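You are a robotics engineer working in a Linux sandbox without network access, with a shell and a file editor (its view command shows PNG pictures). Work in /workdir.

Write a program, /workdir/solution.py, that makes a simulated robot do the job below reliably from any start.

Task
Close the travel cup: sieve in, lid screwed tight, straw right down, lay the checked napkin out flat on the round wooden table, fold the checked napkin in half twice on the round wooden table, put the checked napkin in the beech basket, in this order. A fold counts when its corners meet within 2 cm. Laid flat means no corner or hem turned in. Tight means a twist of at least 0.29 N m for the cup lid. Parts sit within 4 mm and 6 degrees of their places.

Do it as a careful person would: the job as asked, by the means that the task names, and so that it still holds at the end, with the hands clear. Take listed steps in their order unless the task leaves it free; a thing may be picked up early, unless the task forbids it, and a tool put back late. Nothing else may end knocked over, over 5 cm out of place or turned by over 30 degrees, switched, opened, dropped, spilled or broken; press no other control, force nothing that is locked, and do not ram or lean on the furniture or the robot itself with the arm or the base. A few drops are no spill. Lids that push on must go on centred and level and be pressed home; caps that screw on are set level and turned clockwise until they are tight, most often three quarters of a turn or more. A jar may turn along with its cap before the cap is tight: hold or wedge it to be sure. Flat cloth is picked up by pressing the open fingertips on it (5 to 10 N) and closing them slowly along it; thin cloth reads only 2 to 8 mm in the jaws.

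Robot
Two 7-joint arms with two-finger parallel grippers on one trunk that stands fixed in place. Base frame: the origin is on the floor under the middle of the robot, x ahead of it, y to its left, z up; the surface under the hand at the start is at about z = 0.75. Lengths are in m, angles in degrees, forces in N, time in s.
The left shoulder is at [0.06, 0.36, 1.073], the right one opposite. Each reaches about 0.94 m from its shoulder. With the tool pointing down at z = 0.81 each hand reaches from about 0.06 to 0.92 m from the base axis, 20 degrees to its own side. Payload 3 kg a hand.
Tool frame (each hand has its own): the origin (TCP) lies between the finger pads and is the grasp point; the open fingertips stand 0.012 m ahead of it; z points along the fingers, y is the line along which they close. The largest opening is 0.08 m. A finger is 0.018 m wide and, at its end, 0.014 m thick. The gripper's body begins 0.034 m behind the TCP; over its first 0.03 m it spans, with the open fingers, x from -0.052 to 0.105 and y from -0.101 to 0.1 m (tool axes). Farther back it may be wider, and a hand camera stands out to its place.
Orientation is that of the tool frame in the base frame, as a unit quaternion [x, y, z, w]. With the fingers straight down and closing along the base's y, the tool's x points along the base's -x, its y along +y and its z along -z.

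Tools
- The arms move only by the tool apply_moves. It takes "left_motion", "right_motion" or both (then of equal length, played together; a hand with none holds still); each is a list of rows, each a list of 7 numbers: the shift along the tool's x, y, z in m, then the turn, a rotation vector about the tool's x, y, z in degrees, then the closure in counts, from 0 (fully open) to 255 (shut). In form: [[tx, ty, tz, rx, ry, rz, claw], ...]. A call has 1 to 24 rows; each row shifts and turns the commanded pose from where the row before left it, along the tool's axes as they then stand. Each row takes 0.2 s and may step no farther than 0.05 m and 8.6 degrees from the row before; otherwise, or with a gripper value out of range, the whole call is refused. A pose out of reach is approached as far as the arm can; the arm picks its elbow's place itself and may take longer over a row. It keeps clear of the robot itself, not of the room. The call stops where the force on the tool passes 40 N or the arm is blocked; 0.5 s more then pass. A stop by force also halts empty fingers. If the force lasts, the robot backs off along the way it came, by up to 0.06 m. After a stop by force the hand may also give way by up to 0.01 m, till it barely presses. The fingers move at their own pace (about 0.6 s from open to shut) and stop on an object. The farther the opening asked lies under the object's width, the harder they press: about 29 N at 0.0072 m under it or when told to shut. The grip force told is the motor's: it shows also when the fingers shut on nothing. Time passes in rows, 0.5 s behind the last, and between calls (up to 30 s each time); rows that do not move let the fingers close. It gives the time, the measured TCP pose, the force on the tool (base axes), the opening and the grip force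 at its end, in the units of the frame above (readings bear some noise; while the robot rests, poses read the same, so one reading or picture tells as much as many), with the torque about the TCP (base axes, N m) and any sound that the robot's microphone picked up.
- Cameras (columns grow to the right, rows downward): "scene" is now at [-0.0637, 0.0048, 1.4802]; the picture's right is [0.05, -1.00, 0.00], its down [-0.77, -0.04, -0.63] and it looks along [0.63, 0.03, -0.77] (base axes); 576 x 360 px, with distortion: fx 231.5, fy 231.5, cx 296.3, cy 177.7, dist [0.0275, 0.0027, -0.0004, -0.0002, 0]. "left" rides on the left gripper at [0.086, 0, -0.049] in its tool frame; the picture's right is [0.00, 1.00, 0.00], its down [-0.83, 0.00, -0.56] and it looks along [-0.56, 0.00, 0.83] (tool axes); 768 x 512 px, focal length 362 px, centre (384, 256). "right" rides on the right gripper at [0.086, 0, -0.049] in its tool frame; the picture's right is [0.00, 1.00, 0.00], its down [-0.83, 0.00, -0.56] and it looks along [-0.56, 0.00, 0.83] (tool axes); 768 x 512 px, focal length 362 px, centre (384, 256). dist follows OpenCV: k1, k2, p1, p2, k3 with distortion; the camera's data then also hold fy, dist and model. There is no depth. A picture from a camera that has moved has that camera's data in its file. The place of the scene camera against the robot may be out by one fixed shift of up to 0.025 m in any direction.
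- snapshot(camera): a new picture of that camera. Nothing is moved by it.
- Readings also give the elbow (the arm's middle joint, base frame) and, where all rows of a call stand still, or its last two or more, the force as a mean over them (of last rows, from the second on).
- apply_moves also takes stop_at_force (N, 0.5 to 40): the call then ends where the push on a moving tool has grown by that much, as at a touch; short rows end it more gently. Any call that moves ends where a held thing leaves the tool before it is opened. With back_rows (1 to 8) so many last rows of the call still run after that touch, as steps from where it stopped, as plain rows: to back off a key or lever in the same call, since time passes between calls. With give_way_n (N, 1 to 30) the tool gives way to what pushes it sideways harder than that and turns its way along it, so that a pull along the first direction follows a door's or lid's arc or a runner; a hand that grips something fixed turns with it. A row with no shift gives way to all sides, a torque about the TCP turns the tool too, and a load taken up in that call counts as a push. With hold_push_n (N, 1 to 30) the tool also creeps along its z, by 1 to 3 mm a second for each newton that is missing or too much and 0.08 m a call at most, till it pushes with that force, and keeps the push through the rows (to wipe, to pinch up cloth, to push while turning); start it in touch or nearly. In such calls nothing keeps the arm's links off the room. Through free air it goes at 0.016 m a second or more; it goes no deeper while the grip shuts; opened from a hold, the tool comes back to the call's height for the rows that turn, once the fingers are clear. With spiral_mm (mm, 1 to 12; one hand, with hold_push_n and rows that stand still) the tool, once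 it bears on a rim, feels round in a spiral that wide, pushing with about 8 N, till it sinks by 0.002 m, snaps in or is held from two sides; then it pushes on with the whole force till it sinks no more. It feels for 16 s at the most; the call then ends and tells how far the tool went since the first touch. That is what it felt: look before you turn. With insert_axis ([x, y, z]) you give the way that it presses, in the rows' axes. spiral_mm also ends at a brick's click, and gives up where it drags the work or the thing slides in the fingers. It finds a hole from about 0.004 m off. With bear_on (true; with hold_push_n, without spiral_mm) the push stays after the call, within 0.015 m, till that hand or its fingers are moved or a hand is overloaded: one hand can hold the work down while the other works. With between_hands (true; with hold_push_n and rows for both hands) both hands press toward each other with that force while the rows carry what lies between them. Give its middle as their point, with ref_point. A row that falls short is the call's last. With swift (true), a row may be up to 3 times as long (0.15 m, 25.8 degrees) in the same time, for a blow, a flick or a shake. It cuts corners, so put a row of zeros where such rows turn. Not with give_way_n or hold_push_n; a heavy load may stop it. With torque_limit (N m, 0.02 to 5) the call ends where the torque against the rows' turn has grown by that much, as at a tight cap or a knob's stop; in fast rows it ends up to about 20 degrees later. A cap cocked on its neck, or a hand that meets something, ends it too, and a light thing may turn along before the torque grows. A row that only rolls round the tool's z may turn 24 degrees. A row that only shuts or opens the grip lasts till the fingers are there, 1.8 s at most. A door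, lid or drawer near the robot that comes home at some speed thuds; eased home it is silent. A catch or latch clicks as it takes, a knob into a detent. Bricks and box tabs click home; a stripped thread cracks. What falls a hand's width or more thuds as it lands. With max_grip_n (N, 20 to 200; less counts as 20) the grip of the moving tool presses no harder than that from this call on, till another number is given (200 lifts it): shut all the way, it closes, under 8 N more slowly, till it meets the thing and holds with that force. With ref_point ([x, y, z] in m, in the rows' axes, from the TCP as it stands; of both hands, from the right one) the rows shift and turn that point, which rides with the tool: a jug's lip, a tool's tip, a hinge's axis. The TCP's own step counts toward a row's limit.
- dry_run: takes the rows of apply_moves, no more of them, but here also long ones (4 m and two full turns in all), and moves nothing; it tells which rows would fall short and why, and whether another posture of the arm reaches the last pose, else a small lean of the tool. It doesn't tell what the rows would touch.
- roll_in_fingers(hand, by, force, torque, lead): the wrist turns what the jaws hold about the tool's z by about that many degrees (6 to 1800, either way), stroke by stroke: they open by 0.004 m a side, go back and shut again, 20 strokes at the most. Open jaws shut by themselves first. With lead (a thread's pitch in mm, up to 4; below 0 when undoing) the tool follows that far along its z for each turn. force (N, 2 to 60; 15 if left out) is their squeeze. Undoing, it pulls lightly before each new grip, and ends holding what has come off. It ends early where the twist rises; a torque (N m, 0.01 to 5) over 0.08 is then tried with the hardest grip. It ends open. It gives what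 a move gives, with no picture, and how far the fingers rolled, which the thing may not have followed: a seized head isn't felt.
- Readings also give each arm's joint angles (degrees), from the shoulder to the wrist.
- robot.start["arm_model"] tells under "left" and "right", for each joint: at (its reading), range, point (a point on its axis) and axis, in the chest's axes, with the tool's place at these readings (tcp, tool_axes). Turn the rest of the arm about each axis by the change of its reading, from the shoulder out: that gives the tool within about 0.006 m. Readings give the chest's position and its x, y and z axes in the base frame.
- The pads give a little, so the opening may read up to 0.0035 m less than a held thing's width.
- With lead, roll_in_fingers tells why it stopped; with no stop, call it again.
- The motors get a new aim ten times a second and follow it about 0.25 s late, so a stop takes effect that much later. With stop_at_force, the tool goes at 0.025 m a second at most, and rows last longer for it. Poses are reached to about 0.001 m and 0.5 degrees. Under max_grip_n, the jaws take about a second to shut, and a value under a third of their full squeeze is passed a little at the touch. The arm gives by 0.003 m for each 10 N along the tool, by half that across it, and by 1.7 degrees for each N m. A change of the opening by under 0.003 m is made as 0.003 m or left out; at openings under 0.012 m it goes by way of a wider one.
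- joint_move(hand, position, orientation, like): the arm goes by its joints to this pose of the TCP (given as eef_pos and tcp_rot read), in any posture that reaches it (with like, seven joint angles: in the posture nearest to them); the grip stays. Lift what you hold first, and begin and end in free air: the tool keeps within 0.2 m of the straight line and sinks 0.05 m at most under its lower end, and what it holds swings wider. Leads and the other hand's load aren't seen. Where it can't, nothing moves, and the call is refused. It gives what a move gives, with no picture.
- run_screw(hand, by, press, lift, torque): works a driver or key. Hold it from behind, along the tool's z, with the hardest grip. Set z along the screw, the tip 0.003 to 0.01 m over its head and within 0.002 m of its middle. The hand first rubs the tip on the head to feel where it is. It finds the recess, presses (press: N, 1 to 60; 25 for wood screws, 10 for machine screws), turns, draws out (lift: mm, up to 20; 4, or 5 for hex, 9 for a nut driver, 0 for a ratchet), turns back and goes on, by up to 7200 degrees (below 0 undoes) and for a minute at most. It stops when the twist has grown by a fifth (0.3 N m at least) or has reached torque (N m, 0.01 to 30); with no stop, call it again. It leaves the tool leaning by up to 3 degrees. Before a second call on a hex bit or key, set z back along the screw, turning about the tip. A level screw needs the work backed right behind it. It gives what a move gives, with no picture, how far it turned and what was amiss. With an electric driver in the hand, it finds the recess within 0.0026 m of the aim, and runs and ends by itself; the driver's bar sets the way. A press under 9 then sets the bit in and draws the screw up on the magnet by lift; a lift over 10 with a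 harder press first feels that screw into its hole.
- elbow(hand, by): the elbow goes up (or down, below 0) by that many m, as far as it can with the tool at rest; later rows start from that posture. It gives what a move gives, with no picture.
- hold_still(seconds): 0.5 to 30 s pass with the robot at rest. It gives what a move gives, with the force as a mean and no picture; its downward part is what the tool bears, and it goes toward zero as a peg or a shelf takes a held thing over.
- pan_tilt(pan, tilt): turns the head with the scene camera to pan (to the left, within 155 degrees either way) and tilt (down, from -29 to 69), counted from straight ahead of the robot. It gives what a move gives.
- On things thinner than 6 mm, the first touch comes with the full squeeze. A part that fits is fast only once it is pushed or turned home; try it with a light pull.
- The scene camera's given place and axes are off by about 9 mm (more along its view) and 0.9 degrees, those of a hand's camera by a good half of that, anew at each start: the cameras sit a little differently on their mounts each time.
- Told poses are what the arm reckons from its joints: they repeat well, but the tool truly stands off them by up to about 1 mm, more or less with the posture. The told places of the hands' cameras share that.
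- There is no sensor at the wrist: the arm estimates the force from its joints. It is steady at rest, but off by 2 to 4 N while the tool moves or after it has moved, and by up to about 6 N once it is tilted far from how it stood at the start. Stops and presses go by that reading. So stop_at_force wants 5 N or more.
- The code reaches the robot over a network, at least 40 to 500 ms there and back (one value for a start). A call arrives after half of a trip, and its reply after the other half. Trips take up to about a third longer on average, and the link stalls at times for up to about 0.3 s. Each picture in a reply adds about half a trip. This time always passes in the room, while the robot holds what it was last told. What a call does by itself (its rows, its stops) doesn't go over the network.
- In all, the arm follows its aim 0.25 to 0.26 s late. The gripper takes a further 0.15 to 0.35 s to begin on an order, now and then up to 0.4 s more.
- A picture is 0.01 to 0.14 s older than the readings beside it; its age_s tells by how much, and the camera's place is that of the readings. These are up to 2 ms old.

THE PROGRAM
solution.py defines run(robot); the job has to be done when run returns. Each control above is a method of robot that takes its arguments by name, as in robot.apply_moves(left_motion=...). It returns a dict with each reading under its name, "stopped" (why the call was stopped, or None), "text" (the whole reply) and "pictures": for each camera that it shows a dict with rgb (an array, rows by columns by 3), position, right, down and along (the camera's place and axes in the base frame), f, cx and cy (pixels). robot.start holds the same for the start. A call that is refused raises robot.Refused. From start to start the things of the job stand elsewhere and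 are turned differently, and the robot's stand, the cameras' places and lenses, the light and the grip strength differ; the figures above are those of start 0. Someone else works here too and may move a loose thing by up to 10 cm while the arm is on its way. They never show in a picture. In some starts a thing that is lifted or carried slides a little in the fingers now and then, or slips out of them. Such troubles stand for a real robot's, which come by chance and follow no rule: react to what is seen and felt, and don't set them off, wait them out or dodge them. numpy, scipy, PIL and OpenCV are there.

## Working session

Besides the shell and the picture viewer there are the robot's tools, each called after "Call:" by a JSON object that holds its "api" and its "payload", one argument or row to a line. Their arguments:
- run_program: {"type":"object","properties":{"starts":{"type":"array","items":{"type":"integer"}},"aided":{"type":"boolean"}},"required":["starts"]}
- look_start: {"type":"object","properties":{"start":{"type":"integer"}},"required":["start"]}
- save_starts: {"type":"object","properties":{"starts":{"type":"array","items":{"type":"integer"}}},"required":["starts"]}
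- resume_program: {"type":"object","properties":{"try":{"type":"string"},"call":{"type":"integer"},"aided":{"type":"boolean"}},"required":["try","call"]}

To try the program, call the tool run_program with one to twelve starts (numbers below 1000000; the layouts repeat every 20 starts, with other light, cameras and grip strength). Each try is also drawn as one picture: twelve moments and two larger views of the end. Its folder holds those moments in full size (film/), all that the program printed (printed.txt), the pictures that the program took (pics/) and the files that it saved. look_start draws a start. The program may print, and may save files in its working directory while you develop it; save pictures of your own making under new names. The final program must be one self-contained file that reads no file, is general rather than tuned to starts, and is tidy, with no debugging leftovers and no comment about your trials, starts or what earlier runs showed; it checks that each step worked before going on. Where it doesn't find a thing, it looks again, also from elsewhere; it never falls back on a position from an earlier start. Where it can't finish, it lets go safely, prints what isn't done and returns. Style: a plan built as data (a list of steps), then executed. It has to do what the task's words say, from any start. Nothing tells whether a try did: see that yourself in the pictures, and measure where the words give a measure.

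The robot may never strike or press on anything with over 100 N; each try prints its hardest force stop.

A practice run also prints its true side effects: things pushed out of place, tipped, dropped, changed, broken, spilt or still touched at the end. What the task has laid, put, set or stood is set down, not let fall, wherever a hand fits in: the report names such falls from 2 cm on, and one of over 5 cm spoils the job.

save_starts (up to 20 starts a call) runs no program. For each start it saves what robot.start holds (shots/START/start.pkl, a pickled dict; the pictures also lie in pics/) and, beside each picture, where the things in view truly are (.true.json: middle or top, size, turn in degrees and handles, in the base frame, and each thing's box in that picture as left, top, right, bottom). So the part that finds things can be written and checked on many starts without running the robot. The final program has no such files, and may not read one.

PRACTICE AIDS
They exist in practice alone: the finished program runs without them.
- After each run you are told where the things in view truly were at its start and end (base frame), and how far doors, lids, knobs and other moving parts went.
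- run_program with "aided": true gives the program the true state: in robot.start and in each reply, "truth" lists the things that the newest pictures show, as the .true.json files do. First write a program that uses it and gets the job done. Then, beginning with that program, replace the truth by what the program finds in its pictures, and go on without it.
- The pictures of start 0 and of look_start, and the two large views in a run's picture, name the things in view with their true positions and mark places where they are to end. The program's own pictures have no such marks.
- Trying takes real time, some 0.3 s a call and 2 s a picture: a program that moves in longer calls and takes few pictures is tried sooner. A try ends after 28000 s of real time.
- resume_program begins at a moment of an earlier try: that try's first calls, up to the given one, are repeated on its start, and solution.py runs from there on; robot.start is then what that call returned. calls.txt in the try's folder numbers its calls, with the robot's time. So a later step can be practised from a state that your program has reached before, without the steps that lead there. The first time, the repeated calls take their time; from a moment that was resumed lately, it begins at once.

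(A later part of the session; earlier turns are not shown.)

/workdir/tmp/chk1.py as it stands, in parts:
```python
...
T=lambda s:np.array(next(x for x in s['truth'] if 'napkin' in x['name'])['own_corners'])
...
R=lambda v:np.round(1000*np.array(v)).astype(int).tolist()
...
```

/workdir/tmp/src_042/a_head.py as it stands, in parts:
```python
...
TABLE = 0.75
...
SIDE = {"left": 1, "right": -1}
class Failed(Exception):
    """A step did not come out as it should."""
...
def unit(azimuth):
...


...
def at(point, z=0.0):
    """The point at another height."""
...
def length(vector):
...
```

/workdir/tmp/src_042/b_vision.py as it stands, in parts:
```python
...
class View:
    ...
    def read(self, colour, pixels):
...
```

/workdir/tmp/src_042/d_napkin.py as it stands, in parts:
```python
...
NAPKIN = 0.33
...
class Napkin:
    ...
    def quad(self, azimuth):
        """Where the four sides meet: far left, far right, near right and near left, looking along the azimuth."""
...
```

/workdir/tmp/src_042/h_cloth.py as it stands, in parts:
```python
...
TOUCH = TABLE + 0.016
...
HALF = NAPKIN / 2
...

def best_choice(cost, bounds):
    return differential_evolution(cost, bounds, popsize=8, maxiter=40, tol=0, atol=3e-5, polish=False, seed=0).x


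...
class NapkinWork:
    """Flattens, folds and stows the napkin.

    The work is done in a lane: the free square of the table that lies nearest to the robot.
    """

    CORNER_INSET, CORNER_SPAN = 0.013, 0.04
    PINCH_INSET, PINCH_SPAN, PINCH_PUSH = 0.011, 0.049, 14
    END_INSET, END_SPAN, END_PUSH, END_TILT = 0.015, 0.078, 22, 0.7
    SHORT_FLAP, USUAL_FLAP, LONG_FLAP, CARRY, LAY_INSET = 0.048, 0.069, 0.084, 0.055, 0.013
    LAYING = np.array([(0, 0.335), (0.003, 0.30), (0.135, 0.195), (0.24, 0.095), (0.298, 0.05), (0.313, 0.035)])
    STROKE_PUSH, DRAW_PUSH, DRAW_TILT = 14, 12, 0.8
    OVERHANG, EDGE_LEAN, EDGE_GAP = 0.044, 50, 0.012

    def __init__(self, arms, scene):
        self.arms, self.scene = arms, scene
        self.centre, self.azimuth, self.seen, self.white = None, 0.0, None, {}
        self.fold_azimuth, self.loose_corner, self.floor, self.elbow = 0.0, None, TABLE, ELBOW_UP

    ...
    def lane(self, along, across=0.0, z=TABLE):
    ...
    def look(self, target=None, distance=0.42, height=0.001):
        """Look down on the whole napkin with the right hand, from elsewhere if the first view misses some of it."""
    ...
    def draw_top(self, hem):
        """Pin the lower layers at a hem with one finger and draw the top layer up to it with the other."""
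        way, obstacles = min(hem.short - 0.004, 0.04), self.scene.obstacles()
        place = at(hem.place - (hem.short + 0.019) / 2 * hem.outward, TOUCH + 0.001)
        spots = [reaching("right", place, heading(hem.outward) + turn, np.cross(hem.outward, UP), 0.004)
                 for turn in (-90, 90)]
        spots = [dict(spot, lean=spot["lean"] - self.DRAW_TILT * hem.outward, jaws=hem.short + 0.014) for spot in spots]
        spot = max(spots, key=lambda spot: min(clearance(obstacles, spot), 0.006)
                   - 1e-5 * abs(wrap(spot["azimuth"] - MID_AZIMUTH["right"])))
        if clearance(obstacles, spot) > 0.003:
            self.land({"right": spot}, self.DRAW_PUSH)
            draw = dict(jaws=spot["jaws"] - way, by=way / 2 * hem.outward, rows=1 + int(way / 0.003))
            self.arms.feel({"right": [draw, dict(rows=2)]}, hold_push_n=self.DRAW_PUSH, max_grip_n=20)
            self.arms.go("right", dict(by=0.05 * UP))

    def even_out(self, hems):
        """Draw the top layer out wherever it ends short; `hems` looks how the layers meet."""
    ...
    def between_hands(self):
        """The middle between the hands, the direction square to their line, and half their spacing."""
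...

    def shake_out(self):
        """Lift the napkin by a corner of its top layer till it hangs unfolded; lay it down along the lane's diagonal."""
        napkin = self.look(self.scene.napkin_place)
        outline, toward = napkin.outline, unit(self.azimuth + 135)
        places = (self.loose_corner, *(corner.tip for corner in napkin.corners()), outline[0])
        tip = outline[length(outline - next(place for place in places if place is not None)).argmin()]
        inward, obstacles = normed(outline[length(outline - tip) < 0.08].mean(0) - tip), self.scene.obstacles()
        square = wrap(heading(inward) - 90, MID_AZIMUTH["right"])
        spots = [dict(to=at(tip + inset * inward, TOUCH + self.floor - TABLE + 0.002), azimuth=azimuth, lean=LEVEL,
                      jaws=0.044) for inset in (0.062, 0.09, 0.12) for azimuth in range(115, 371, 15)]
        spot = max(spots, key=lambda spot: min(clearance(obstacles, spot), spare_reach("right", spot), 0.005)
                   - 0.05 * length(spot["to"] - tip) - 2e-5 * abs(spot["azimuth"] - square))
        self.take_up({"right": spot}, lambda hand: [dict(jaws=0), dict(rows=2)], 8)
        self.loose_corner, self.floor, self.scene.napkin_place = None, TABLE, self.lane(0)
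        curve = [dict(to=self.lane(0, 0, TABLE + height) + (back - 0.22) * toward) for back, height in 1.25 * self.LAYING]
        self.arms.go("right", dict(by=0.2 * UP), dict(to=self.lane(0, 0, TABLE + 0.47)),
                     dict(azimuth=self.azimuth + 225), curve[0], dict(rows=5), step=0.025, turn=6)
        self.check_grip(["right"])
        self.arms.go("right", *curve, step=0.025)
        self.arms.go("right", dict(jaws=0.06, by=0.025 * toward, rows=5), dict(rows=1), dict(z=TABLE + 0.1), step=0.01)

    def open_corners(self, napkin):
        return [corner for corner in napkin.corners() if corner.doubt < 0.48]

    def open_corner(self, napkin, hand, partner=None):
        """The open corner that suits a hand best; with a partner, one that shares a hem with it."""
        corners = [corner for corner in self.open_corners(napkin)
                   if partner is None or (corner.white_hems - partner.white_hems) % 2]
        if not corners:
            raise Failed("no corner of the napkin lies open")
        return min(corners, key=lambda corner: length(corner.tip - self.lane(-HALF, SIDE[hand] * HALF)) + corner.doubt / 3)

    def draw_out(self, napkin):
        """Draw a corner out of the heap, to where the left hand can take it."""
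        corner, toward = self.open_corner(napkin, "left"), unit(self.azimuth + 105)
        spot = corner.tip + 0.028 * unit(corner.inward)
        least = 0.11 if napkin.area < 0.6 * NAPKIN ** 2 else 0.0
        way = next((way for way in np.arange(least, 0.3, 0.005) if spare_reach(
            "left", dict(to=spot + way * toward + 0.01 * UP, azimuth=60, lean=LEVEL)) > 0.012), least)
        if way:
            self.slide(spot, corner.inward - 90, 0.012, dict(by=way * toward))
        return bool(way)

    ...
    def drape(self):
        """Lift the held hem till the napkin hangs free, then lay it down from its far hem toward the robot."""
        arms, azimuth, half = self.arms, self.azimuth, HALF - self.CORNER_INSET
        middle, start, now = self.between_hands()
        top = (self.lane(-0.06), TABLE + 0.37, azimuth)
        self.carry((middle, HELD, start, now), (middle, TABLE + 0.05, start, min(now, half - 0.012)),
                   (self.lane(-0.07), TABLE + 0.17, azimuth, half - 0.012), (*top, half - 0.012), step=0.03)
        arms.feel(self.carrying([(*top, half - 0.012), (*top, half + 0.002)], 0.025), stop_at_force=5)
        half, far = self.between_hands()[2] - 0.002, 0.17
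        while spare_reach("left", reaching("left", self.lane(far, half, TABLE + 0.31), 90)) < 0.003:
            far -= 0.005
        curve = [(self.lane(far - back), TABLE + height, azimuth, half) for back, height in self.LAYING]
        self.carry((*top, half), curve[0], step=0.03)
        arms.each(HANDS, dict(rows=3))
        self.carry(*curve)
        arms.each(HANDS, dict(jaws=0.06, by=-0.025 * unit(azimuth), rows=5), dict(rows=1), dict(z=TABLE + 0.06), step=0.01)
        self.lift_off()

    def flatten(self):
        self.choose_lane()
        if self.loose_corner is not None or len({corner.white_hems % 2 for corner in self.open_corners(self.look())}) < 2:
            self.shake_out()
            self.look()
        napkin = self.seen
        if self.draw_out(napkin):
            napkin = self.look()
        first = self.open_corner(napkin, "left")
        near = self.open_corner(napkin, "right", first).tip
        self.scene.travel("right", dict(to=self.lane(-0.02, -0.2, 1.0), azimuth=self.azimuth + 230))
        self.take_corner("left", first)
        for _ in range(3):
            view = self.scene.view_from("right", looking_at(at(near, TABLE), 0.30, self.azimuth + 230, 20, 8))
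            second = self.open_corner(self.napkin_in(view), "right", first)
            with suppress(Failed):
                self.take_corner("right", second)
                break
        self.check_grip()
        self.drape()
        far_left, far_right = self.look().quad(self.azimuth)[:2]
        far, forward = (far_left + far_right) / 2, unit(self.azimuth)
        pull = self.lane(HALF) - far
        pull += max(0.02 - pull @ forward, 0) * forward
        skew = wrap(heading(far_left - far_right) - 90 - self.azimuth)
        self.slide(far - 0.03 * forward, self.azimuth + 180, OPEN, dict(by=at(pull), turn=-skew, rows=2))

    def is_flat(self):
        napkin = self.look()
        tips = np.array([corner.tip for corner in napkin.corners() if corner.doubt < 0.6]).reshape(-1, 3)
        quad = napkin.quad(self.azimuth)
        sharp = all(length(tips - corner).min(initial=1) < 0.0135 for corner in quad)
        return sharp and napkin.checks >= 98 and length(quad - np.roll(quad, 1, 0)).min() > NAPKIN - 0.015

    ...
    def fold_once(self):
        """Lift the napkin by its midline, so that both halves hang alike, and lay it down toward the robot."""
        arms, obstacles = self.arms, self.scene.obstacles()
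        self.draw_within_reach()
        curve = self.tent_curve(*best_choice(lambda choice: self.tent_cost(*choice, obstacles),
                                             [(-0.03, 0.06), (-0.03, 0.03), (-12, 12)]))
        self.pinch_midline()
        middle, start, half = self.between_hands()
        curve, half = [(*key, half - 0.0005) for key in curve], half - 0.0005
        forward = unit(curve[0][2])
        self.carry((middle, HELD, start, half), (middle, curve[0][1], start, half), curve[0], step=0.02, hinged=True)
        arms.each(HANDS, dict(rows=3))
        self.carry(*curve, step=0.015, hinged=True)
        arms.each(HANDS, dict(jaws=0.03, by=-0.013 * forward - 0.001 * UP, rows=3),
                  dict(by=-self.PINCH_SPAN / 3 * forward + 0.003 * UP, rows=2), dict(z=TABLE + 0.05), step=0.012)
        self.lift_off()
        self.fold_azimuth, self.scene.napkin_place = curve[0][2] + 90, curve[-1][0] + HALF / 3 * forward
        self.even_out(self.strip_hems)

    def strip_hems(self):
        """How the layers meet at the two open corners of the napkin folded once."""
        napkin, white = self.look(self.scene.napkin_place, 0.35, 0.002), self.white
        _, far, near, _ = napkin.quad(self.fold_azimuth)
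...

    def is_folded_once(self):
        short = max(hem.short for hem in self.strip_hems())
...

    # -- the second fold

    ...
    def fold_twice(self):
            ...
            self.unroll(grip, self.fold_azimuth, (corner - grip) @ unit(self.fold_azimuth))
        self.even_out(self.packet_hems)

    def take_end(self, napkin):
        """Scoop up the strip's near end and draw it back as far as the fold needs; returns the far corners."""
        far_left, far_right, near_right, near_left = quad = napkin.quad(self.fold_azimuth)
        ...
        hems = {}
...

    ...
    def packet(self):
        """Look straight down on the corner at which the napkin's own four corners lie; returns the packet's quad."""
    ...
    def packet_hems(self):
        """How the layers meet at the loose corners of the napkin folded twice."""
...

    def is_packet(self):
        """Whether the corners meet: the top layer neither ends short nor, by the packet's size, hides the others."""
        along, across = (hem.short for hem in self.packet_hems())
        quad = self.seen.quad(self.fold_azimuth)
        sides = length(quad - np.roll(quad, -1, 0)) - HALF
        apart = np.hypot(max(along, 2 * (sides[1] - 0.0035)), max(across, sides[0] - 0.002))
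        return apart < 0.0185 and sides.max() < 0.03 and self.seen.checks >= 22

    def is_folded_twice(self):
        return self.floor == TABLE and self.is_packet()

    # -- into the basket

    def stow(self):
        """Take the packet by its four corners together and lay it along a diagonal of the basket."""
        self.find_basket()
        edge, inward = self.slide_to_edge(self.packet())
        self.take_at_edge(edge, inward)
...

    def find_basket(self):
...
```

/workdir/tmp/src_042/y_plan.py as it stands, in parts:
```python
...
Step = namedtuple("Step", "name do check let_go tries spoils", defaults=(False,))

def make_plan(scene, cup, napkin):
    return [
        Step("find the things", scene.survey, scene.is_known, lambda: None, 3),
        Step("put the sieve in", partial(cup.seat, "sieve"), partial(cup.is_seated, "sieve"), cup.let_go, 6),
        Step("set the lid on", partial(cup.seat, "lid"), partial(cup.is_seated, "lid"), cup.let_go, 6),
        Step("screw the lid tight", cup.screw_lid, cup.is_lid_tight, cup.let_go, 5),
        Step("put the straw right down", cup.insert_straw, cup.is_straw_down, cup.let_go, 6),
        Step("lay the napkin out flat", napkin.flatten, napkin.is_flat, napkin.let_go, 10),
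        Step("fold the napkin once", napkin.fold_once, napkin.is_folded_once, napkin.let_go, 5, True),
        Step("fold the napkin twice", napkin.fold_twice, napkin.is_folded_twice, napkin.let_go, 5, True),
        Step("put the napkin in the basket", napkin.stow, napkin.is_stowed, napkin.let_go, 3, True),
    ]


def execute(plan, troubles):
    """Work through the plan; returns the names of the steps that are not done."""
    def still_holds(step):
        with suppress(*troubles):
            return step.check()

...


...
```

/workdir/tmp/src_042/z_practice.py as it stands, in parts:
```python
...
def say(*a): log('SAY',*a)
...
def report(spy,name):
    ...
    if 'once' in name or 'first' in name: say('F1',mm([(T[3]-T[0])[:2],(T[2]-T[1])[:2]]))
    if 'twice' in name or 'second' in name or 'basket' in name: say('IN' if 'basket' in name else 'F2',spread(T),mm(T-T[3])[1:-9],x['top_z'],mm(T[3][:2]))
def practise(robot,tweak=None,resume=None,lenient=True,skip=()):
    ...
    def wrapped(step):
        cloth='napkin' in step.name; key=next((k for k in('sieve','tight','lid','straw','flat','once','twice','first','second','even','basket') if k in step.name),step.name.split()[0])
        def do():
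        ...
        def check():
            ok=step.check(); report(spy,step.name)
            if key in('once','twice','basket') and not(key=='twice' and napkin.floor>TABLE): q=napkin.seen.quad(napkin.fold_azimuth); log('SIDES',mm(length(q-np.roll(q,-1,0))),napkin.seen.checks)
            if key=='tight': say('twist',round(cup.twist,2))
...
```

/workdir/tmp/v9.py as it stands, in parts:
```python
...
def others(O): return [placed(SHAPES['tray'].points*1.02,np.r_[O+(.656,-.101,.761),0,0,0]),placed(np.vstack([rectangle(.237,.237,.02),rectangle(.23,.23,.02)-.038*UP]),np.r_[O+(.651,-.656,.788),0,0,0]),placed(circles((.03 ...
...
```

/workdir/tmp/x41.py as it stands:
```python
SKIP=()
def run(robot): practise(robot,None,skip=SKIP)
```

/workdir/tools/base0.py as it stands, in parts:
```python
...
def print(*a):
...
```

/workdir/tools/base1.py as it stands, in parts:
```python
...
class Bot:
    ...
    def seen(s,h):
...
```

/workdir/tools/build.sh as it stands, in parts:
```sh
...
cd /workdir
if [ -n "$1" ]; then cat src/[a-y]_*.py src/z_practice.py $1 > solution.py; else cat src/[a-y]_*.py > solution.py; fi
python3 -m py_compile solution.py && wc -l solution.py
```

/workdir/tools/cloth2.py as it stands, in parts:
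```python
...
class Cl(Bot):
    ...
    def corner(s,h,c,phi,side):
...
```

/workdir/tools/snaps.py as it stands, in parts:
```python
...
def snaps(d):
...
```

```bash
cd /workdir; python3 - <<'E'
import re
p='src/h_cloth.py'; s=open(p).read()
a=s.index('    def shake_out(self):'); b=s.index('    def open_corners(self, napkin):')
s=s[:a]+s[b:]
old=s[s.index('    def open_corners(self, napkin):'):s.index('    def draw_out(self, napkin):')]
new='''    def open_corner(self, napkin, hand, partner=None):
        """The open corner that suits a hand best; with a partner, one to the right of it that shares a hem with it."""
        corners = [corner for corner in napkin.corners() if corner.doubt < 0.48]
        if partner is not None:
            corners = [corner for corner in corners if (corner.white_hems - partner.white_hems) % 2
                       and (partner.tip - corner.tip) @ unit(self.azimuth + 90) > 0.12]
        if not corners:
            raise Failed("no corner of the napkin lies open")
        best = self.lane(-HALF, SIDE[hand] * HALF)
        return min(corners, key=lambda corner: length(corner.tip - best) + corner.doubt / 3)

'''
s=s.replace(old,new)
s=s.replace('''        if self.loose_corner is not None or len({corner.white_hems % 2 for corner in self.open_corners(self.look())}) < 2:
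            self.shake_out()
            self.look()
        napkin = self.seen
''','''        napkin = self.look()
''')
s=s.replace("CORNER_INSET, CORNER_SPAN = 0.013, 0.04","CORNER_INSET, CORNER_SPAN = 0.018, 0.04")
s=s.replace("LAYING = np.array([(0, 0.335), (0.003, 0.30), (0.135, 0.195), (0.24, 0.095), (0.298, 0.05), (0.313, 0.035)])",
 "LAYING = [(0, 0.35), (0.018, 0.333), (0.062, 0.302), (0.16, 0.2), (0.26, 0.098), (0.313, 0.05), (0.328, 0.035)]")
s=s.replace("half, far = self.between_hands()[2] - 0.002, 0.17","half, far = self.between_hands()[2] - 0.002, 0.185")
s=s.replace("self.lane(far, half, TABLE + 0.31), 90)","self.lane(far, half, TABLE + 0.35), 90)")
s=s.replace('''        self.even_out(self.strip_hems)

    def strip_hems''','''
    def strip_hems''')
old=s[s.index('    def is_folded_once(self):'):s.index('    # -- the second fold')]
new='''    def is_strip(self):
        napkin = self.look(self.scene.napkin_place, 0.35, 0.002)
        return napkin.area < 0.62 * NAPKIN ** 2 and napkin.checks >= 40

    def strip_corners_meet(self):
        """Whether the top layer neither ends short nor, by the strip's size, hides the other."""
        short = max(hem.short for hem in self.strip_hems())
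        far, right, near, _ = side_lengths(self.seen.quad(self.fold_azimuth))
        return short < 0.021 and right < NAPKIN + 0.022 and max(far, near) < HALF + 0.016

'''
s=s.replace(old,new)
s=s.replace('''        self.even_out(self.packet_hems)

    def take_end''','''
    def take_end''')
old=s[s.index('    def is_packet(self):'):s.index('    # -- into the basket')]
new='''    def is_packet(self):
        return side_lengths(self.packet()).max() < HALF + 0.04 and self.seen.checks >= 20

    def packet_corners_meet(self):
        """Whether the top layer neither ends short nor, by the packet's size, hides the others."""
        along, across = (hem.short for hem in self.packet_hems())
        sides = side_lengths(self.seen.quad(self.fold_azimuth)) - HALF
        return np.hypot(max(along, 2 * (sides[1] - 0.0035)), max(across, sides[0] - 0.002)) < 0.024

'''
s=s.replace(old,new)
s=s.replace('''def best_choice(cost, bounds):''','''def side_lengths(quad):
    return length(quad - np.roll(quad, -1, 0))


def best_choice(cost, bounds):''')
s=s.replace("length(quad - np.roll(quad, 1, 0)).min() > NAPKIN - 0.015","side_lengths(quad).min() > NAPKIN - 0.015")
s=s.replace('''        place = at(hem.place - (hem.short + 0.019) / 2 * hem.outward, TOUCH + 0.001)''','''        place = at(hem.place - (hem.short + 0.019) / 2 * hem.outward, TOUCH + 0.001 + self.floor - TABLE)''')
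open(p,'w').write(s)
p='src/y_plan.py'; s=open(p).read()
old=s[s.index('def make_plan'):s.index('def execute')]
new='''def make_plan(scene, cup, napkin):
    even_strip, even_packet = partial(napkin.even_out, napkin.strip_hems), partial(napkin.even_out, napkin.packet_hems)
    return [
        Step("find the things", scene.survey, scene.is_known, lambda: None, 3),
        Step("put the sieve in", partial(cup.seat, "sieve"), partial(cup.is_seated, "sieve"), cup.let_go, 6),
        Step("set the lid on", partial(cup.seat, "lid"), partial(cup.is_seated, "lid"), cup.let_go, 6),
        Step("screw the lid tight", cup.screw_lid, cup.is_lid_tight, cup.let_go, 5),
        Step("put the straw right down", cup.insert_straw, cup.is_straw_down, cup.let_go, 6),
        Step("lay the napkin out flat", napkin.flatten, napkin.is_flat, napkin.let_go, 6),
        Step("fold the napkin once", napkin.fold_once, napkin.is_strip, napkin.let_go, 4, True),
        Step("match the corners of the napkin's first fold", even_strip, napkin.strip_corners_meet, napkin.let_go, 2),
        Step("fold the napkin twice", napkin.fold_twice, napkin.is_packet, napkin.let_go, 3, True),
        Step("match the corners of the napkin's second fold", even_packet, napkin.packet_corners_meet, napkin.let_go, 2),
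        Step("put the napkin in the basket", napkin.stow, napkin.is_stowed, napkin.let_go, 3, True),
        Step("match the corners of the stowed napkin", even_packet, napkin.packet_corners_meet, napkin.let_go, 2),
    ]


'''
s=s.replace(old,new); open(p,'w').write(s)
p='src/z_practice.py'; s=open(p).read()
s=s.replace("if 'twice' in name or 'second' in name or 'basket' in name: say('IN' if 'basket' in name else 'F2'","if any(k in name for k in('twice','second','basket','stowed')): say('IN' if 'basket' in name or 'stowed' in name else 'F2'")
s=s.replace("'first','second','even','basket')","'first','second','stowed','basket')")
s=s.replace("if key in('once','twice','basket') and not(key=='twice' and napkin.floor>TABLE):","if key in('first','second','stowed'):")
open(p,'w').write(s)
E
cat tools/smoke.py; grep -n "stowed\|def stow" src/h_cloth.py; python3 - <<'E'
exec(open('/workdir/tmp/base.py').read())
for r in ('039_start15','040_start15','041_start115','039_start5','041_start105'):
    S=snaps('/workdir/runs/'+r); i=next(i for i,s in enumerate(S) if 'is_flat' in s['tag']); print(r,R(T(S[i-1])[:,:2]),R(T(S[i])[:,:2]))
E
```

```text
"""smoke test: kinematic fake robot with a flat rendered table; napkin state from the calling step"""
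import sys,os,pickle,json,traceback,time; sys.path.insert(0,'/workdir/tools')
import numpy as np,cv2
from fake import Fake; from vis import load; from snaps import snaps
from scipy.spatial.transform import Rotation as Rot
os.makedirs('/workdir/tmp/dry',exist_ok=True); os.chdir('/workdir/tmp/dry'); os.system('rm -f log.txt snaps.jsonl')
G={}; exec(compile(open('/workdir/solution.py').read(),'solution.py','exec'),G)
k=int(sys.argv[1]); O=np.r_[G['SHIFT'][k],0]; S=snaps(f'/workdir/runs/032_start{k}')
mount=pickle.load(open('/workdir/tmp/cal021b.pkl','rb'))
real=lambda cam,tag:[load(s['file']) for s in S if s['cam']==cam and s['tag']==tag]
class F(Fake):
    near={}; rect=None; draped=1e9
    def __init__(s,k):
        super().__init__(k); s.worst=1
    def apply_moves(s,**kw):
        for h in('left','right'):
            if h+'_motion' in kw:
                p=np.array(s.st[h+'_eef_pos']); R=Rot.from_quat(s.st[h+'_tcp_rot'])
                for r in kw[h+'_motion']:
                    p=p+R.apply(r[:3]); R=R*Rot.from_rotvec(r[3:6],degrees=True); f=R.as_matrix()[:,2]; w=p-0.207*f-G['SHOULDER'][h]
                    sp=min(0.719-np.hypot(w@f,np.linalg.norm(np.cross(w,f))-0.088),np.hypot(w@f,np.linalg.norm(np.cross(w,f))-0.088)-0.21)
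                    if sp<0.0: print('\nREACH',h,round(sp,3),np.round(p-O,3),[x.name for x in traceback.extract_stack()[-8:-1]]); break
                    sc=G.get('SC')
                    if sc and 'block' in sc.poses and (step:=[x.name for x in traceback.extract_stack()]) :
                        q=((sc.obstacles()-p)@R.as_matrix())[:,None]; B=G['hand_boxes'](0.08*(1-r[6]/255)); c=np.linalg.norm(np.maximum(np.maximum(B[:,0::2]-q,q-B[:,1::2]),0),axis=2).min()
                        key=h[0]+':'+'<'.join(x for x in step[::-1] if x not in('apply_moves','call','feel','move','go','each','practise','run','<module>','sl','dr','do','execute'))
                        if c<min(0.014,s.near.get(key,(1,))[0]): s.near[key]=(round(float(c),4),G['mm'](p-O))
        return super().apply_moves(**kw)
    def joint_move(s,**k): s.st[k['hand']+'_eef_pos']=np.array(k['position']); s.st[k['hand']+'_tcp_rot']=np.array(k['orientation']); return dict(s.st)
    def snapshot(s,camera):
        names=[f.name for f in traceback.extract_stack()]; fr={f.f_code.co_name:f for f,_ in traceback.walk_stack(None)}
        if camera=='scene': return dict(pictures={camera:load(f'/workdir/shots/{k}/pics/000_scene.png')})
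        if 'survey' in names: return dict(pictures={camera:s.q[camera].pop(0)})
        if 'flatten' in names and s.st['time']<s.draped: return dict(pictures={camera:real('right','')[0 if 'look' in names else -1]})
        n=G['NW']
        if 'flatten' in names and 'shake_out' not in names: s.rect=(n.lane(-0.02),.33,.33,0)
        if 'is_flat' in names: s.rect=(n.lane(0),.33,.33,0)
        if 'draw_within_reach' in names: s.rect=(n.lane(-fr['draw_within_reach'].f_locals['back']),.33,.33,0)
        if 'strip_hems' in names: s.rect=(n.scene.napkin_place if s.rect[1]>.2 else s.rect[0],.168,.33,0)
        if 'fold_twice' in names and 'look' in names and 'packet' not in names: s.rect=(s.slid,.33,.168,n.fold_azimuth)
        if 'see_far_corners' in names and s.rect[1]>.2: s.rect=(n.scene.napkin_place+0.0825*G['unit'](n.fold_azimuth),.165,.165,n.fold_azimuth)
        if n.floor>.75: s.rect=(n.scene.place('basket'),.165,.165,n.fold_azimuth)
        p=np.array(s.st[camera+'_eef_pos']); R=Rot.from_quat(s.st[camera+'_tcp_rot']).as_matrix()
        c=dict(position=p+R@[0.086,0,-0.049],right=R[:,1],down=R@[-0.827,0,-0.5622],along=R@[-0.5622,0,0.827],f=362.5,cx=384.,cy=256.,rgb=np.zeros((512,768,3)))
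        v=G['View'](c,n.scene.mounts[camera]); px=np.stack(np.meshgrid(np.arange(768.),np.arange(512.)),-1); im=np.zeros((512,768,3),np.uint8)+np.uint8([180,115,85])
        P=v.points(px,.751)-s.rect[0]; a=P@G['unit'](s.rect[3])+s.rect[1]/2; b=P@G['unit'](s.rect[3]+90)+s.rect[2]/2; m=(a>0)&(a<s.rect[1])&(b>0)&(b<s.rect[2])
        im[m]=(215,220,205); im[m&(a%.033<.0225)&(b%.033<.0225)]=(85,160,100)
        P=np.abs(v.points(px,.788)-O-(.651,-.656,0)); im[(P[...,0]<.116)&(P[...,1]<.116)&~m]=(200,140,70); c["rgb"]=im; cv2.imwrite("last.png",im[:,:,::-1])
        return dict(pictures={camera:c})
f=F(k); slide=G['NapkinWork'].slide
def sl(self,*a): slide(self,*a); f.slid=G['at'](self.arms.place('right'),.751)
G['NapkinWork'].slide=sl; drape=G['NapkinWork'].drape
def dr(self): drape(self); f.draped=0
G['NapkinWork'].drape=dr
bodies=G['Arms'].bodies; view=G['Scene'].view
def vw(self,hand):
    v=view(self,hand); G['SC']=self
    if 'block' in self.poses:
        for n,z in(('sieve',.889),('lid',.893),('straw',.948)): self.poses[n][:3]=G['at'](self.place('cup'),z)
    if np.linalg.norm(v.position-self.arms.place(hand)-self.arms.axes(hand)@[0.086,0,-0.049])>0.018: v.fingers=[]
    return v
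G['Scene'].view=vw
init=G['NapkinWork'].__init__
def ini(self,*a): init(self,*a); G['NW']=self
G['NapkinWork'].__init__=ini; tc=G['Napkin'].top_corner; cnt=[0]
def top(self,tip,inward,w):
    tc(self,tip,inward,w); cnt[0]+=1; big=cnt[0]%12; return tip+(.02 if big<5 else .004)*G['unit'](inward[0])+(.012 if big<7 else .002)*G['unit'](inward[1]),.9
G['Napkin'].top_corner=top
import glob
def survey(self):
    self.__dict__.update(pickle.load(open(glob.glob(f'/workdir/runs/032_start{k}/state_flat_*.pkl')[0],'rb'))['scene']); self.travel('left',G['PARK']['left'])
G['Scene'].survey=survey
def flatten(self):
    self.choose_lane(); f.draped=0
    if self.loose_corner is not None: self.shake_out()
    self.look()
G['NapkinWork'].flatten=flatten
G['SKIP']=G.get('SKIP') or ('sieve','lid','straw'); t=time.time(); G['run'](f); print('\nrobot time',round(f.st['time']),'cpu',round(time.time()-t))
for k_,v_ in f.near.items(): print('NEAR',k_,v_)
if len(sys.argv)>2: n=G['NW']; print(n.seen.quad(0)-O,n.seen.whole,n.seen.checks,{k:np.round(v[:3]-O,3) for k,v in n.scene.poses.items()})
591:    def stow(self):
664:    def is_stowed(self):
039_start15 [[786, -200], [771, -531], [451, -528], [462, -202]] [[814, -201], [804, -532], [477, -534], [484, -206]]
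040_start15 [[789, -193], [787, -522], [463, -531], [462, -201]] [[812, -201], [805, -532], [475, -535], [481, -205]]
041_start115 [[792, -196], [778, -526], [460, -525], [465, -198]] [[812, -202], [800, -533], [473, -531], [482, -203]]
039_start5 [[736, -243], [739, -577], [415, -579], [416, -253]] [[760, -250], [755, -583], [425, -578], [428, -250]]
041_start105 [[744, -247], [741, -575], [414, -583], [417, -255]] [[765, -253], [754, -583], [424, -582], [434, -257]]
```

```bash
cd /workdir; python3 - <<'E'
p='src/h_cloth.py'; s=open(p).read()
s=s.replace('''        self.find_basket()
        edge, inward''','''        if self.floor != TABLE:
            raise Failed("the napkin lies askew in the basket")
        self.find_basket()
        edge, inward''')
open(p,'w').write(s)
p='tools/smoke.py'; s=open(p).read()
s=s.replace("    if self.loose_corner is not None: self.shake_out()\n","").replace("if 'strip_hems' in names:","if 'strip_hems' in names or 'is_strip' in names:")
open(p,'w').write(s)
E
tools/build.sh tmp/x41.py; for k in 0 15; do python3 tools/smoke.py $k 2>&1 | tail -12 | cut -c1-200; grep SAY tmp/dry/log.txt | tr '\n' ' '; done
```

```text
2040 solution.py
NEAR l:follow<travel<land<take_up<pinch_midline<fold_once (0.0095, '[550,-211,835]')
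NEAR l:follow<land<take_up<pinch_midline<fold_once (0.0075, '[550,-211,767]')
NEAR r:follow<land<take_up<pinch_midline<fold_once (0.0065, '[550,-521,777]')
NEAR l:follow<press<land<take_up<pinch_midline<fold_once (0.0075, '[550,-211,767]')
NEAR r:follow<press<land<take_up<pinch_midline<fold_once (0.0065, '[550,-521,767]')
NEAR l:follow<take_up<pinch_midline<fold_once (0.0078, '[550,-211,767]')
NEAR r:follow<take_up<pinch_midline<fold_once (0.0065, '[550,-521,767]')
NEAR l:follow<carry<fold_once (0.0081, '[586,-215,918]')
NEAR r:follow<carry<fold_once (0.009, '[550,-520,797]')
NEAR r:follow<land<draw_top<even_out (0.0122, '[515,-505,767]')
NEAR r:follow<press<land<draw_top<even_out (0.0122, '[515,-505,767]')
NEAR r:follow<draw_top<even_out (0.0122, '[516,-505,767]')
SAY 0 SAY undone 0 t 3 SAY undone 0 t 245 
robot time 258 cpu 26
NEAR l:follow<travel<land<take_up<pinch_midline<fold_once (0.0065, '[513,-209,835]')
NEAR l:follow<land<take_up<pinch_midline<fold_once (0.0065, '[513,-209,767]')
NEAR r:follow<land<take_up<pinch_midline<fold_once (0.0056, '[513,-519,777]')
NEAR l:follow<press<land<take_up<pinch_midline<fold_once (0.0065, '[513,-209,767]')
NEAR r:follow<press<land<take_up<pinch_midline<fold_once (0.0056, '[513,-519,767]')
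NEAR l:follow<take_up<pinch_midline<fold_once (0.0065, '[513,-209,782]')
NEAR r:follow<take_up<pinch_midline<fold_once (0.0111, '[513,-519,767]')
NEAR l:follow<carry<fold_once (0.007, '[513,-210,853]')
SAY 15 SAY undone 0 t 3 SAY undone 0 t 258 
```

Call:
{"api": "run_program", "payload": {
  "starts": [200,201,203,204,205,206,207,209,210,211,212,215],
  "aided": true
}}

```text
start 200: the program ran to its end; ended at 609 s after 326 calls; force stops 5, the hardest at 40 N; side effects: none; picture: runs/044_start200/film.png
truly, at the start (base frame, m): travel cup middle [0.611, -0.141, 0.814], turned -90.0 degrees; pip sieve middle [0.708, -0.143, 0.773], turned -90.0 degrees; drinking straw middle [0.711, -0.056, 0.849], turned -90.0 degrees; cup lid middle [0.611, -0.054, 0.774], turned -90.0 degrees; checked napkin middle [0.548, -0.379, 0.767], its own corners [[0.65, -0.32, 0.752], [0.642, -0.41, 0.751], [0.563, -0.534, 0.751], [0.457, -0.339, 0.752]], 32% lying open; round wooden table top [0.833, -0.381, 0.75], turned -90.0 degrees; beech basket inside top [0.651, -0.656, 0.755], turned -90.0 degrees
truly, at the end (base frame, m): travel cup middle [0.607, -0.155, 0.814], turned -95.0 degrees; drinking straw middle [0.606, -0.155, 0.853], turned -90.0 degrees; cup lid middle [0.607, -0.155, 0.883], turned -7.0 degrees; checked napkin middle [0.638, -0.658, 0.757], its own corners [[0.57, -0.743, 0.756], [0.57, -0.744, 0.758], [0.57, -0.739, 0.759], [0.571, -0.741, 0.756]], 26% lying open; round wooden table top [0.833, -0.381, 0.75], turned -90.0 degrees; beech basket inside top [0.651, -0.656, 0.755], turned -90.0 degrees; beech basket middle [0.651, -0.656, 0.77], turned -90.0 degrees; cup tray middle [0.656, -0.101, 0.772], turned -90.0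 degrees

start 201: the program ran to its end; ended at 426 s after 209 calls; force stops 0; side effects: none; picture: runs/044_start201/film.png
truly, at the start (base frame, m): travel cup middle [0.661, -0.041, 0.814], turned -90.0 degrees; pip sieve middle [0.758, -0.043, 0.773], turned -90.0 degrees; drinking straw middle [0.761, 0.044, 0.849], turned -90.0 degrees; cup lid middle [0.661, 0.046, 0.774], turned -90.0 degrees; checked napkin middle [0.598, -0.279, 0.767], its own corners [[0.7, -0.22, 0.752], [0.692, -0.31, 0.751], [0.613, -0.434, 0.751], [0.507, -0.239, 0.752]], 32% lying open; round wooden table top [0.883, -0.281, 0.75], turned -90.0 degrees; beech basket inside top [0.701, -0.556, 0.755], turned -90.0 degrees; cup tray middle [0.706, -0.001, 0.772], turned -90.0 degrees
truly, at the end (base frame, m): travel cup middle [0.663, -0.038, 0.814], turned -90.0 degrees; pip sieve middle [0.663, -0.038, 0.869], turned -87.0 degrees; drinking straw middle [0.761, 0.044, 0.849], turned -90.0 degrees; cup lid middle [0.663, -0.038, 0.883], turned 11.0 degrees; checked napkin middle [0.597, -0.249, 0.752], its own corners [[0.769, -0.322, 0.751], [0.439, -0.334, 0.751], [0.431, -0.332, 0.751], [0.765, -0.318, 0.751]], 51% lying open; round wooden table top [0.883, -0.281, 0.75], turned -90.0 degrees; beech basket inside top [0.701, -0.556, 0.755], turned -90.0 degrees; beech basket middle [0.701, -0.556, 0.77], turned -90.0 degrees; cup tray middle [0.706, -0.001, 0.772], turned -90.0 degrees

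start 203: the program ran to its end; ended at 677 s after 305 calls; force stops 1, the hardest at 40 N; side effects: none; picture: runs/044_start203/film.png
truly, at the start (base frame, m): travel cup middle [0.611, -0.141, 0.814], turned -90.0 degrees; pip sieve middle [0.708, -0.143, 0.773], turned -90.0 degrees; drinking straw middle [0.711, -0.056, 0.849], turned -90.0 degrees; cup lid middle [0.611, -0.054, 0.774], turned -90.0 degrees; checked napkin middle [0.548, -0.379, 0.767], its own corners [[0.65, -0.32, 0.752], [0.642, -0.41, 0.751], [0.563, -0.534, 0.751], [0.457, -0.339, 0.752]], 32% lying open; round wooden table top [0.833, -0.381, 0.75], turned -90.0 degrees; beech basket inside top [0.651, -0.656, 0.755], turned -90.0 degrees; cup tray middle [0.656, -0.101, 0.772], turned -90.0 degrees
truly, at the end (base frame, m): travel cup middle [0.611, -0.153, 0.814], turned -95.0 degrees; drinking straw middle [0.711, -0.056, 0.849], turned -90.0 degrees; cup lid middle [0.611, -0.153, 0.883], turned -6.0 degrees; checked napkin middle [0.643, -0.66, 0.758], its own corners [[0.561, -0.738, 0.756], [0.571, -0.699, 0.79], [0.573, -0.681, 0.781], [0.564, -0.737, 0.756]], 26% lying open; round wooden table top [0.833, -0.381, 0.75], turned -90.0 degrees; beech basket inside top [0.651, -0.656, 0.755], turned -90.0 degrees; beech basket middle [0.651, -0.656, 0.77], turned -90.0 degrees; cup tray middle [0.656, -0.101, 0.772], turned -90.0 degrees

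start 204: the program ran to its end; ended at 622 s after 327 calls; force stops 2, the hardest at 40 N; side effects: none; picture: runs/044_start204/film.png
truly, at the start (base frame, m): travel cup middle [0.611, -0.091, 0.814], turned -90.0 degrees; pip sieve middle [0.708, -0.093, 0.773], turned -90.0 degrees; drinking straw middle [0.711, -0.006, 0.849], turned -90.0 degrees; cup lid middle [0.611, -0.004, 0.774], turned -90.0 degrees; checked napkin middle [0.548, -0.329, 0.767], its own corners [[0.65, -0.27, 0.752], [0.642, -0.36, 0.751], [0.563, -0.484, 0.751], [0.457, -0.289, 0.752]], 32% lying open; round wooden table top [0.833, -0.331, 0.75], turned -90.0 degrees; beech basket inside top [0.651, -0.606, 0.755], turned -90.0 degrees; cup tray middle [0.656, -0.051, 0.772], turned -90.0 degrees
truly, at the end (base frame, m): travel cup middle [0.612, -0.09, 0.814], turned -93.0 degrees; drinking straw middle [0.611, -0.089, 0.853], turned -90.0 degrees; cup lid middle [0.612, -0.09, 0.883], turned -3.0 degrees; checked napkin middle [0.638, -0.612, 0.757], its own corners [[0.566, -0.695, 0.756], [0.565, -0.692, 0.757], [0.567, -0.688, 0.759], [0.569, -0.695, 0.756]], 26% lying open; round wooden table top [0.833, -0.331, 0.75], turned -90.0 degrees; beech basket inside top [0.651, -0.606, 0.755], turned -90.0 degrees; beech basket middle [0.651, -0.606, 0.77], turned -90.0 degrees; cup tray middle [0.656, -0.051, 0.772], turned -90.0 degrees

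start 205: the program ran to its end; ended at 670 s after 320 calls; force stops 1, the hardest at 40 N; side effects: none; picture: runs/044_start205/film.png
truly, at the start (base frame, m): travel cup middle [0.661, -0.191, 0.814], turned -90.0 degrees; pip sieve middle [0.758, -0.193, 0.773], turned -90.0 degrees; drinking straw middle [0.761, -0.106, 0.849], turned -90.0 degrees; cup lid middle [0.661, -0.104, 0.774], turned -90.0 degrees; checked napkin middle [0.598, -0.429, 0.767], its own corners [[0.7, -0.37, 0.752], [0.692, -0.46, 0.751], [0.613, -0.584, 0.751], [0.507, -0.389, 0.752]], 32% lying open; round wooden table top [0.883, -0.431, 0.75], turned -90.0 degrees; beech basket inside top [0.701, -0.706, 0.755], turned -90.0 degrees; cup tray middle [0.706, -0.151, 0.772], turned -90.0 degrees
truly, at the end (base frame, m): travel cup middle [0.661, -0.191, 0.814], turned -92.0 degrees; drinking straw middle [0.661, -0.19, 0.853], turned -90.0 degrees; cup lid middle [0.661, -0.191, 0.883], turned -3.0 degrees; checked napkin middle [0.693, -0.713, 0.757], its own corners [[0.614, -0.792, 0.757], [0.626, -0.791, 0.761], [0.624, -0.785, 0.76], [0.615, -0.791, 0.756]], 26% lying open; round wooden table top [0.883, -0.431, 0.75], turned -90.0 degrees; beech basket inside top [0.701, -0.706, 0.755], turned -90.0 degrees; beech basket middle [0.701, -0.706, 0.77], turned -90.0 degrees; cup tray middle [0.706, -0.151, 0.772], turned -90.0 degrees

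start 206: the program ran to its end; ended at 705 s after 341 calls; force stops 1, the hardest at 40 N; side effects: none; picture: runs/044_start206/film.png
truly, at the start (base frame, m): travel cup middle [0.611, -0.141, 0.814], turned -90.0 degrees; pip sieve middle [0.708, -0.143, 0.773], turned -90.0 degrees; drinking straw middle [0.711, -0.056, 0.849], turned -90.0 degrees; cup lid middle [0.611, -0.054, 0.774], turned -90.0 degrees; checked napkin middle [0.548, -0.379, 0.767], its own corners [[0.65, -0.32, 0.752], [0.642, -0.41, 0.751], [0.563, -0.534, 0.751], [0.457, -0.339, 0.752]], 32% lying open; round wooden table top [0.833, -0.381, 0.75], turned -90.0 degrees; beech basket inside top [0.651, -0.656, 0.755], turned -90.0 degrees; cup tray middle [0.656, -0.101, 0.772], turned -90.0 degrees
truly, at the end (base frame, m): travel cup middle [0.613, -0.139, 0.814], turned -92.0 degrees; drinking straw middle [0.612, -0.139, 0.853], turned -90.0 degrees; cup lid middle [0.613, -0.139, 0.883], turned -3.0 degrees; checked napkin middle [0.644, -0.66, 0.757], its own corners [[0.571, -0.742, 0.756], [0.568, -0.742, 0.763], [0.568, -0.737, 0.762], [0.574, -0.743, 0.756]], 27% lying open; round wooden table top [0.833, -0.381, 0.75], turned -90.0 degrees; beech basket inside top [0.651, -0.656, 0.755], turned -90.0 degrees; beech basket middle [0.651, -0.656, 0.77], turned -90.0 degrees; cup tray middle [0.656, -0.101, 0.772], turned -90.0 degrees

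start 207: the program ran to its end; ended at 596 s after 299 calls; force stops 0; side effects: none; picture: runs/044_start207/film.png
truly, at the start (base frame, m): travel cup middle [0.661, -0.041, 0.814], turned -90.0 degrees; pip sieve middle [0.758, -0.043, 0.773], turned -90.0 degrees; drinking straw middle [0.761, 0.044, 0.849], turned -90.0 degrees; cup lid middle [0.661, 0.046, 0.774], turned -90.0 degrees; checked napkin middle [0.598, -0.279, 0.767], its own corners [[0.7, -0.22, 0.752], [0.692, -0.31, 0.751], [0.613, -0.434, 0.751], [0.507, -0.239, 0.752]], 32% lying open; round wooden table top [0.883, -0.281, 0.75], turned -90.0 degrees; beech basket inside top [0.701, -0.556, 0.755], turned -90.0 degrees; cup tray middle [0.706, -0.001, 0.772], turned -90.0 degrees
truly, at the end (base frame, m): travel cup middle [0.631, -0.024, 0.814], turned -87.0 degrees; drinking straw middle [0.63, -0.024, 0.853], turned -90.0 degrees; cup lid middle [0.631, -0.024, 0.883], turned 9.0 degrees; checked napkin middle [0.691, -0.559, 0.758], its own corners [[0.614, -0.637, 0.756], [0.614, -0.64, 0.759], [0.618, -0.638, 0.759], [0.616, -0.631, 0.756]], 26% lying open; round wooden table top [0.883, -0.281, 0.75], turned -90.0 degrees; beech basket inside top [0.701, -0.556, 0.755], turned -90.0 degrees; beech basket middle [0.701, -0.556, 0.77], turned -90.0 degrees; cup tray middle [0.701, -0.002, 0.772], turned -90.0 degrees

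start 209: the program ran to its end; ended at 724 s after 294 calls; force stops 0; side effects: none; picture: runs/044_start209/film.png
truly, at the start (base frame, m): travel cup middle [0.661, -0.091, 0.814], turned -90.0 degrees; pip sieve middle [0.758, -0.093, 0.773], turned -90.0 degrees; drinking straw middle [0.761, -0.006, 0.849], turned -90.0 degrees; cup lid middle [0.661, -0.004, 0.774], turned -90.0 degrees; checked napkin middle [0.598, -0.329, 0.767], its own corners [[0.7, -0.27, 0.752], [0.692, -0.36, 0.751], [0.613, -0.484, 0.751], [0.507, -0.289, 0.752]], 32% lying open; round wooden table top [0.883, -0.331, 0.75], turned -90.0 degrees; beech basket inside top [0.701, -0.606, 0.755], turned -90.0 degrees; cup tray middle [0.706, -0.051, 0.772], turned -90.0 degrees
truly, at the end (base frame, m): travel cup middle [0.661, -0.092, 0.814], turned -89.0 degrees; drinking straw middle [0.661, -0.092, 0.853], turned -90.0 degrees; cup lid middle [0.661, -0.092, 0.883], turned 7.0 degrees; checked napkin middle [0.689, -0.61, 0.757], its own corners [[0.621, -0.696, 0.756], [0.618, -0.69, 0.757], [0.62, -0.688, 0.758], [0.623, -0.698, 0.756]], 26% lying open; round wooden table top [0.883, -0.331, 0.75], turned -90.0 degrees; beech basket inside top [0.701, -0.606, 0.755], turned -90.0 degrees; beech basket middle [0.701, -0.606, 0.77], turned -90.0 degrees; cup tray middle [0.706, -0.051, 0.772], turned -90.0 degrees

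start 210: the program ran to its end; ended at 624 s after 303 calls; force stops 3, the hardest at 40 N; side effects: none; picture: runs/044_start210/film.png
truly, at the start (base frame, m): travel cup middle [0.511, -0.041, 0.814], turned -90.0 degrees; pip sieve middle [0.608, -0.043, 0.773], turned -90.0 degrees; drinking straw middle [0.611, 0.044, 0.849], turned -90.0 degrees; cup lid middle [0.511, 0.046, 0.774], turned -90.0 degrees; checked napkin middle [0.448, -0.279, 0.767], its own corners [[0.55, -0.22, 0.752], [0.542, -0.31, 0.751], [0.463, -0.434, 0.751], [0.357, -0.239, 0.752]], 32% lying open; round wooden table top [0.733, -0.281, 0.75], turned -90.0 degrees; beech basket inside top [0.551, -0.556, 0.755], turned -90.0 degrees; cup tray middle [0.556, -0.001, 0.772], turned -90.0 degrees
truly, at the end (base frame, m): travel cup middle [0.512, -0.041, 0.814], turned -91.0 degrees; drinking straw middle [0.511, -0.04, 0.853], turned -90.0 degrees; cup lid middle [0.512, -0.041, 0.883], turned -2.0 degrees; checked napkin middle [0.54, -0.563, 0.758], its own corners [[0.46, -0.636, 0.756], [0.46, -0.64, 0.758], [0.464, -0.637, 0.759], [0.459, -0.632, 0.756]], 26% lying open; round wooden table top [0.733, -0.281, 0.75], turned -90.0 degrees; beech basket inside top [0.551, -0.556, 0.755], turned -90.0 degrees; beech basket middle [0.551, -0.556, 0.77], turned -90.0 degrees; cup tray middle [0.556, -0.001, 0.772], turned -90.0 degrees

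start 211: the program ran to its end; ended at 628 s after 290 calls; force stops 1, the hardest at 40 N; side effects: none; picture: runs/044_start211/film.png
truly, at the start (base frame, m): travel cup middle [0.611, -0.091, 0.814], turned -90.0 degrees; pip sieve middle [0.708, -0.093, 0.773], turned -90.0 degrees; drinking straw middle [0.711, -0.006, 0.849], turned -90.0 degrees; cup lid middle [0.611, -0.004, 0.774], turned -90.0 degrees; checked napkin middle [0.548, -0.329, 0.767], its own corners [[0.65, -0.27, 0.752], [0.642, -0.36, 0.751], [0.563, -0.484, 0.751], [0.457, -0.289, 0.752]], 32% lying open; round wooden table top [0.833, -0.331, 0.75], turned -90.0 degrees; beech basket inside top [0.651, -0.606, 0.755], turned -90.0 degrees; cup tray middle [0.656, -0.051, 0.772], turned -90.0 degrees
truly, at the end (base frame, m): travel cup middle [0.611, -0.091, 0.814], turned -91.0 degrees; drinking straw middle [0.611, -0.091, 0.853], turned -90.0 degrees; cup lid middle [0.611, -0.091, 0.883], turned 3.0 degrees; checked napkin middle [0.645, -0.615, 0.758], its own corners [[0.558, -0.682, 0.765], [0.568, -0.686, 0.771], [0.572, -0.685, 0.771], [0.576, -0.669, 0.763]], 26% lying open; round wooden table top [0.833, -0.331, 0.75], turned -90.0 degrees; beech basket inside top [0.651, -0.606, 0.755], turned -90.0 degrees; beech basket middle [0.651, -0.606, 0.77], turned -90.0 degrees; cup tray middle [0.656, -0.051, 0.772], turned -90.0 degrees

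start 212: the program ran to its end; ended at 617 s after 328 calls; force stops 0; side effects: none; picture: runs/044_start212/film.png
truly, at the start (base frame, m): travel cup middle [0.661, -0.091, 0.814], turned -90.0 degrees; pip sieve middle [0.758, -0.093, 0.773], turned -90.0 degrees; drinking straw middle [0.761, -0.006, 0.849], turned -90.0 degrees; cup lid middle [0.661, -0.004, 0.774], turned -90.0 degrees; checked napkin middle [0.598, -0.329, 0.767], its own corners [[0.7, -0.27, 0.752], [0.692, -0.36, 0.751], [0.613, -0.484, 0.751], [0.507, -0.289, 0.752]], 32% lying open; round wooden table top [0.883, -0.331, 0.75], turned -90.0 degrees; beech basket inside top [0.701, -0.606, 0.755], turned -90.0 degrees; cup tray middle [0.706, -0.051, 0.772], turned -90.0 degrees
truly, at the end (base frame, m): travel cup middle [0.662, -0.091, 0.814], turned -92.0 degrees; drinking straw middle [0.662, -0.091, 0.853], turned -90.0 degrees; cup lid middle [0.662, -0.091, 0.883], turned -4.0 degrees; checked napkin middle [0.693, -0.611, 0.758], its own corners [[0.61, -0.676, 0.757], [0.615, -0.692, 0.756], [0.617, -0.687, 0.758], [0.61, -0.675, 0.756]], 26% lying open; round wooden table top [0.883, -0.331, 0.75], turned -90.0 degrees; beech basket inside top [0.701, -0.606, 0.755], turned -90.0 degrees; beech basket middle [0.701, -0.606, 0.77], turned -90.0 degrees; cup tray middle [0.706, -0.051, 0.772], turned -90.0 degrees

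start 215: the program ran to its end; ended at 725 s after 376 calls; force stops 0; side effects: none; picture: runs/044_start215/film.png
truly, at the start (base frame, m): travel cup middle [0.711, -0.141, 0.814], turned -90.0 degrees; pip sieve middle [0.808, -0.143, 0.773], turned -90.0 degrees; drinking straw middle [0.811, -0.056, 0.849], turned -90.0 degrees; cup lid middle [0.711, -0.054, 0.774], turned -90.0 degrees; checked napkin middle [0.648, -0.379, 0.767], its own corners [[0.75, -0.32, 0.752], [0.742, -0.41, 0.751], [0.663, -0.534, 0.751], [0.557, -0.339, 0.752]], 32% lying open; round wooden table top [0.933, -0.381, 0.75], turned -90.0 degrees; beech basket inside top [0.751, -0.656, 0.755], turned -90.0 degrees; cup tray middle [0.756, -0.101, 0.772], turned -90.0 degrees; blue striped towel middle [0.505, 0.299, 0.619], its own corners [[0.395, 0.35, 0.601], [0.428, 0.234, 0.601], [0.59, 0.3, 0.638], [0.619, 0.356, 0.603]], 25% lying open
truly, at the end (base frame, m): travel cup middle [0.714, -0.142, 0.814], turned -92.0 degrees; drinking straw middle [0.714, -0.141, 0.853], turned -90.0 degrees; cup lid middle [0.714, -0.142, 0.883], turned 2.0 degrees; checked napkin middle [0.741, -0.664, 0.758], its own corners [[0.647, -0.723, 0.762], [0.675, -0.752, 0.757], [0.673, -0.747, 0.757], [0.67, -0.71, 0.761]], 28% lying open; round wooden table top [0.933, -0.381, 0.75], turned -90.0 degrees; beech basket inside top [0.751, -0.656, 0.755], turned -90.0 degrees; beech basket middle [0.751, -0.656, 0.77], turned -90.0 degrees; cup tray middle [0.756, -0.101, 0.772], turned -90.0 degrees
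```

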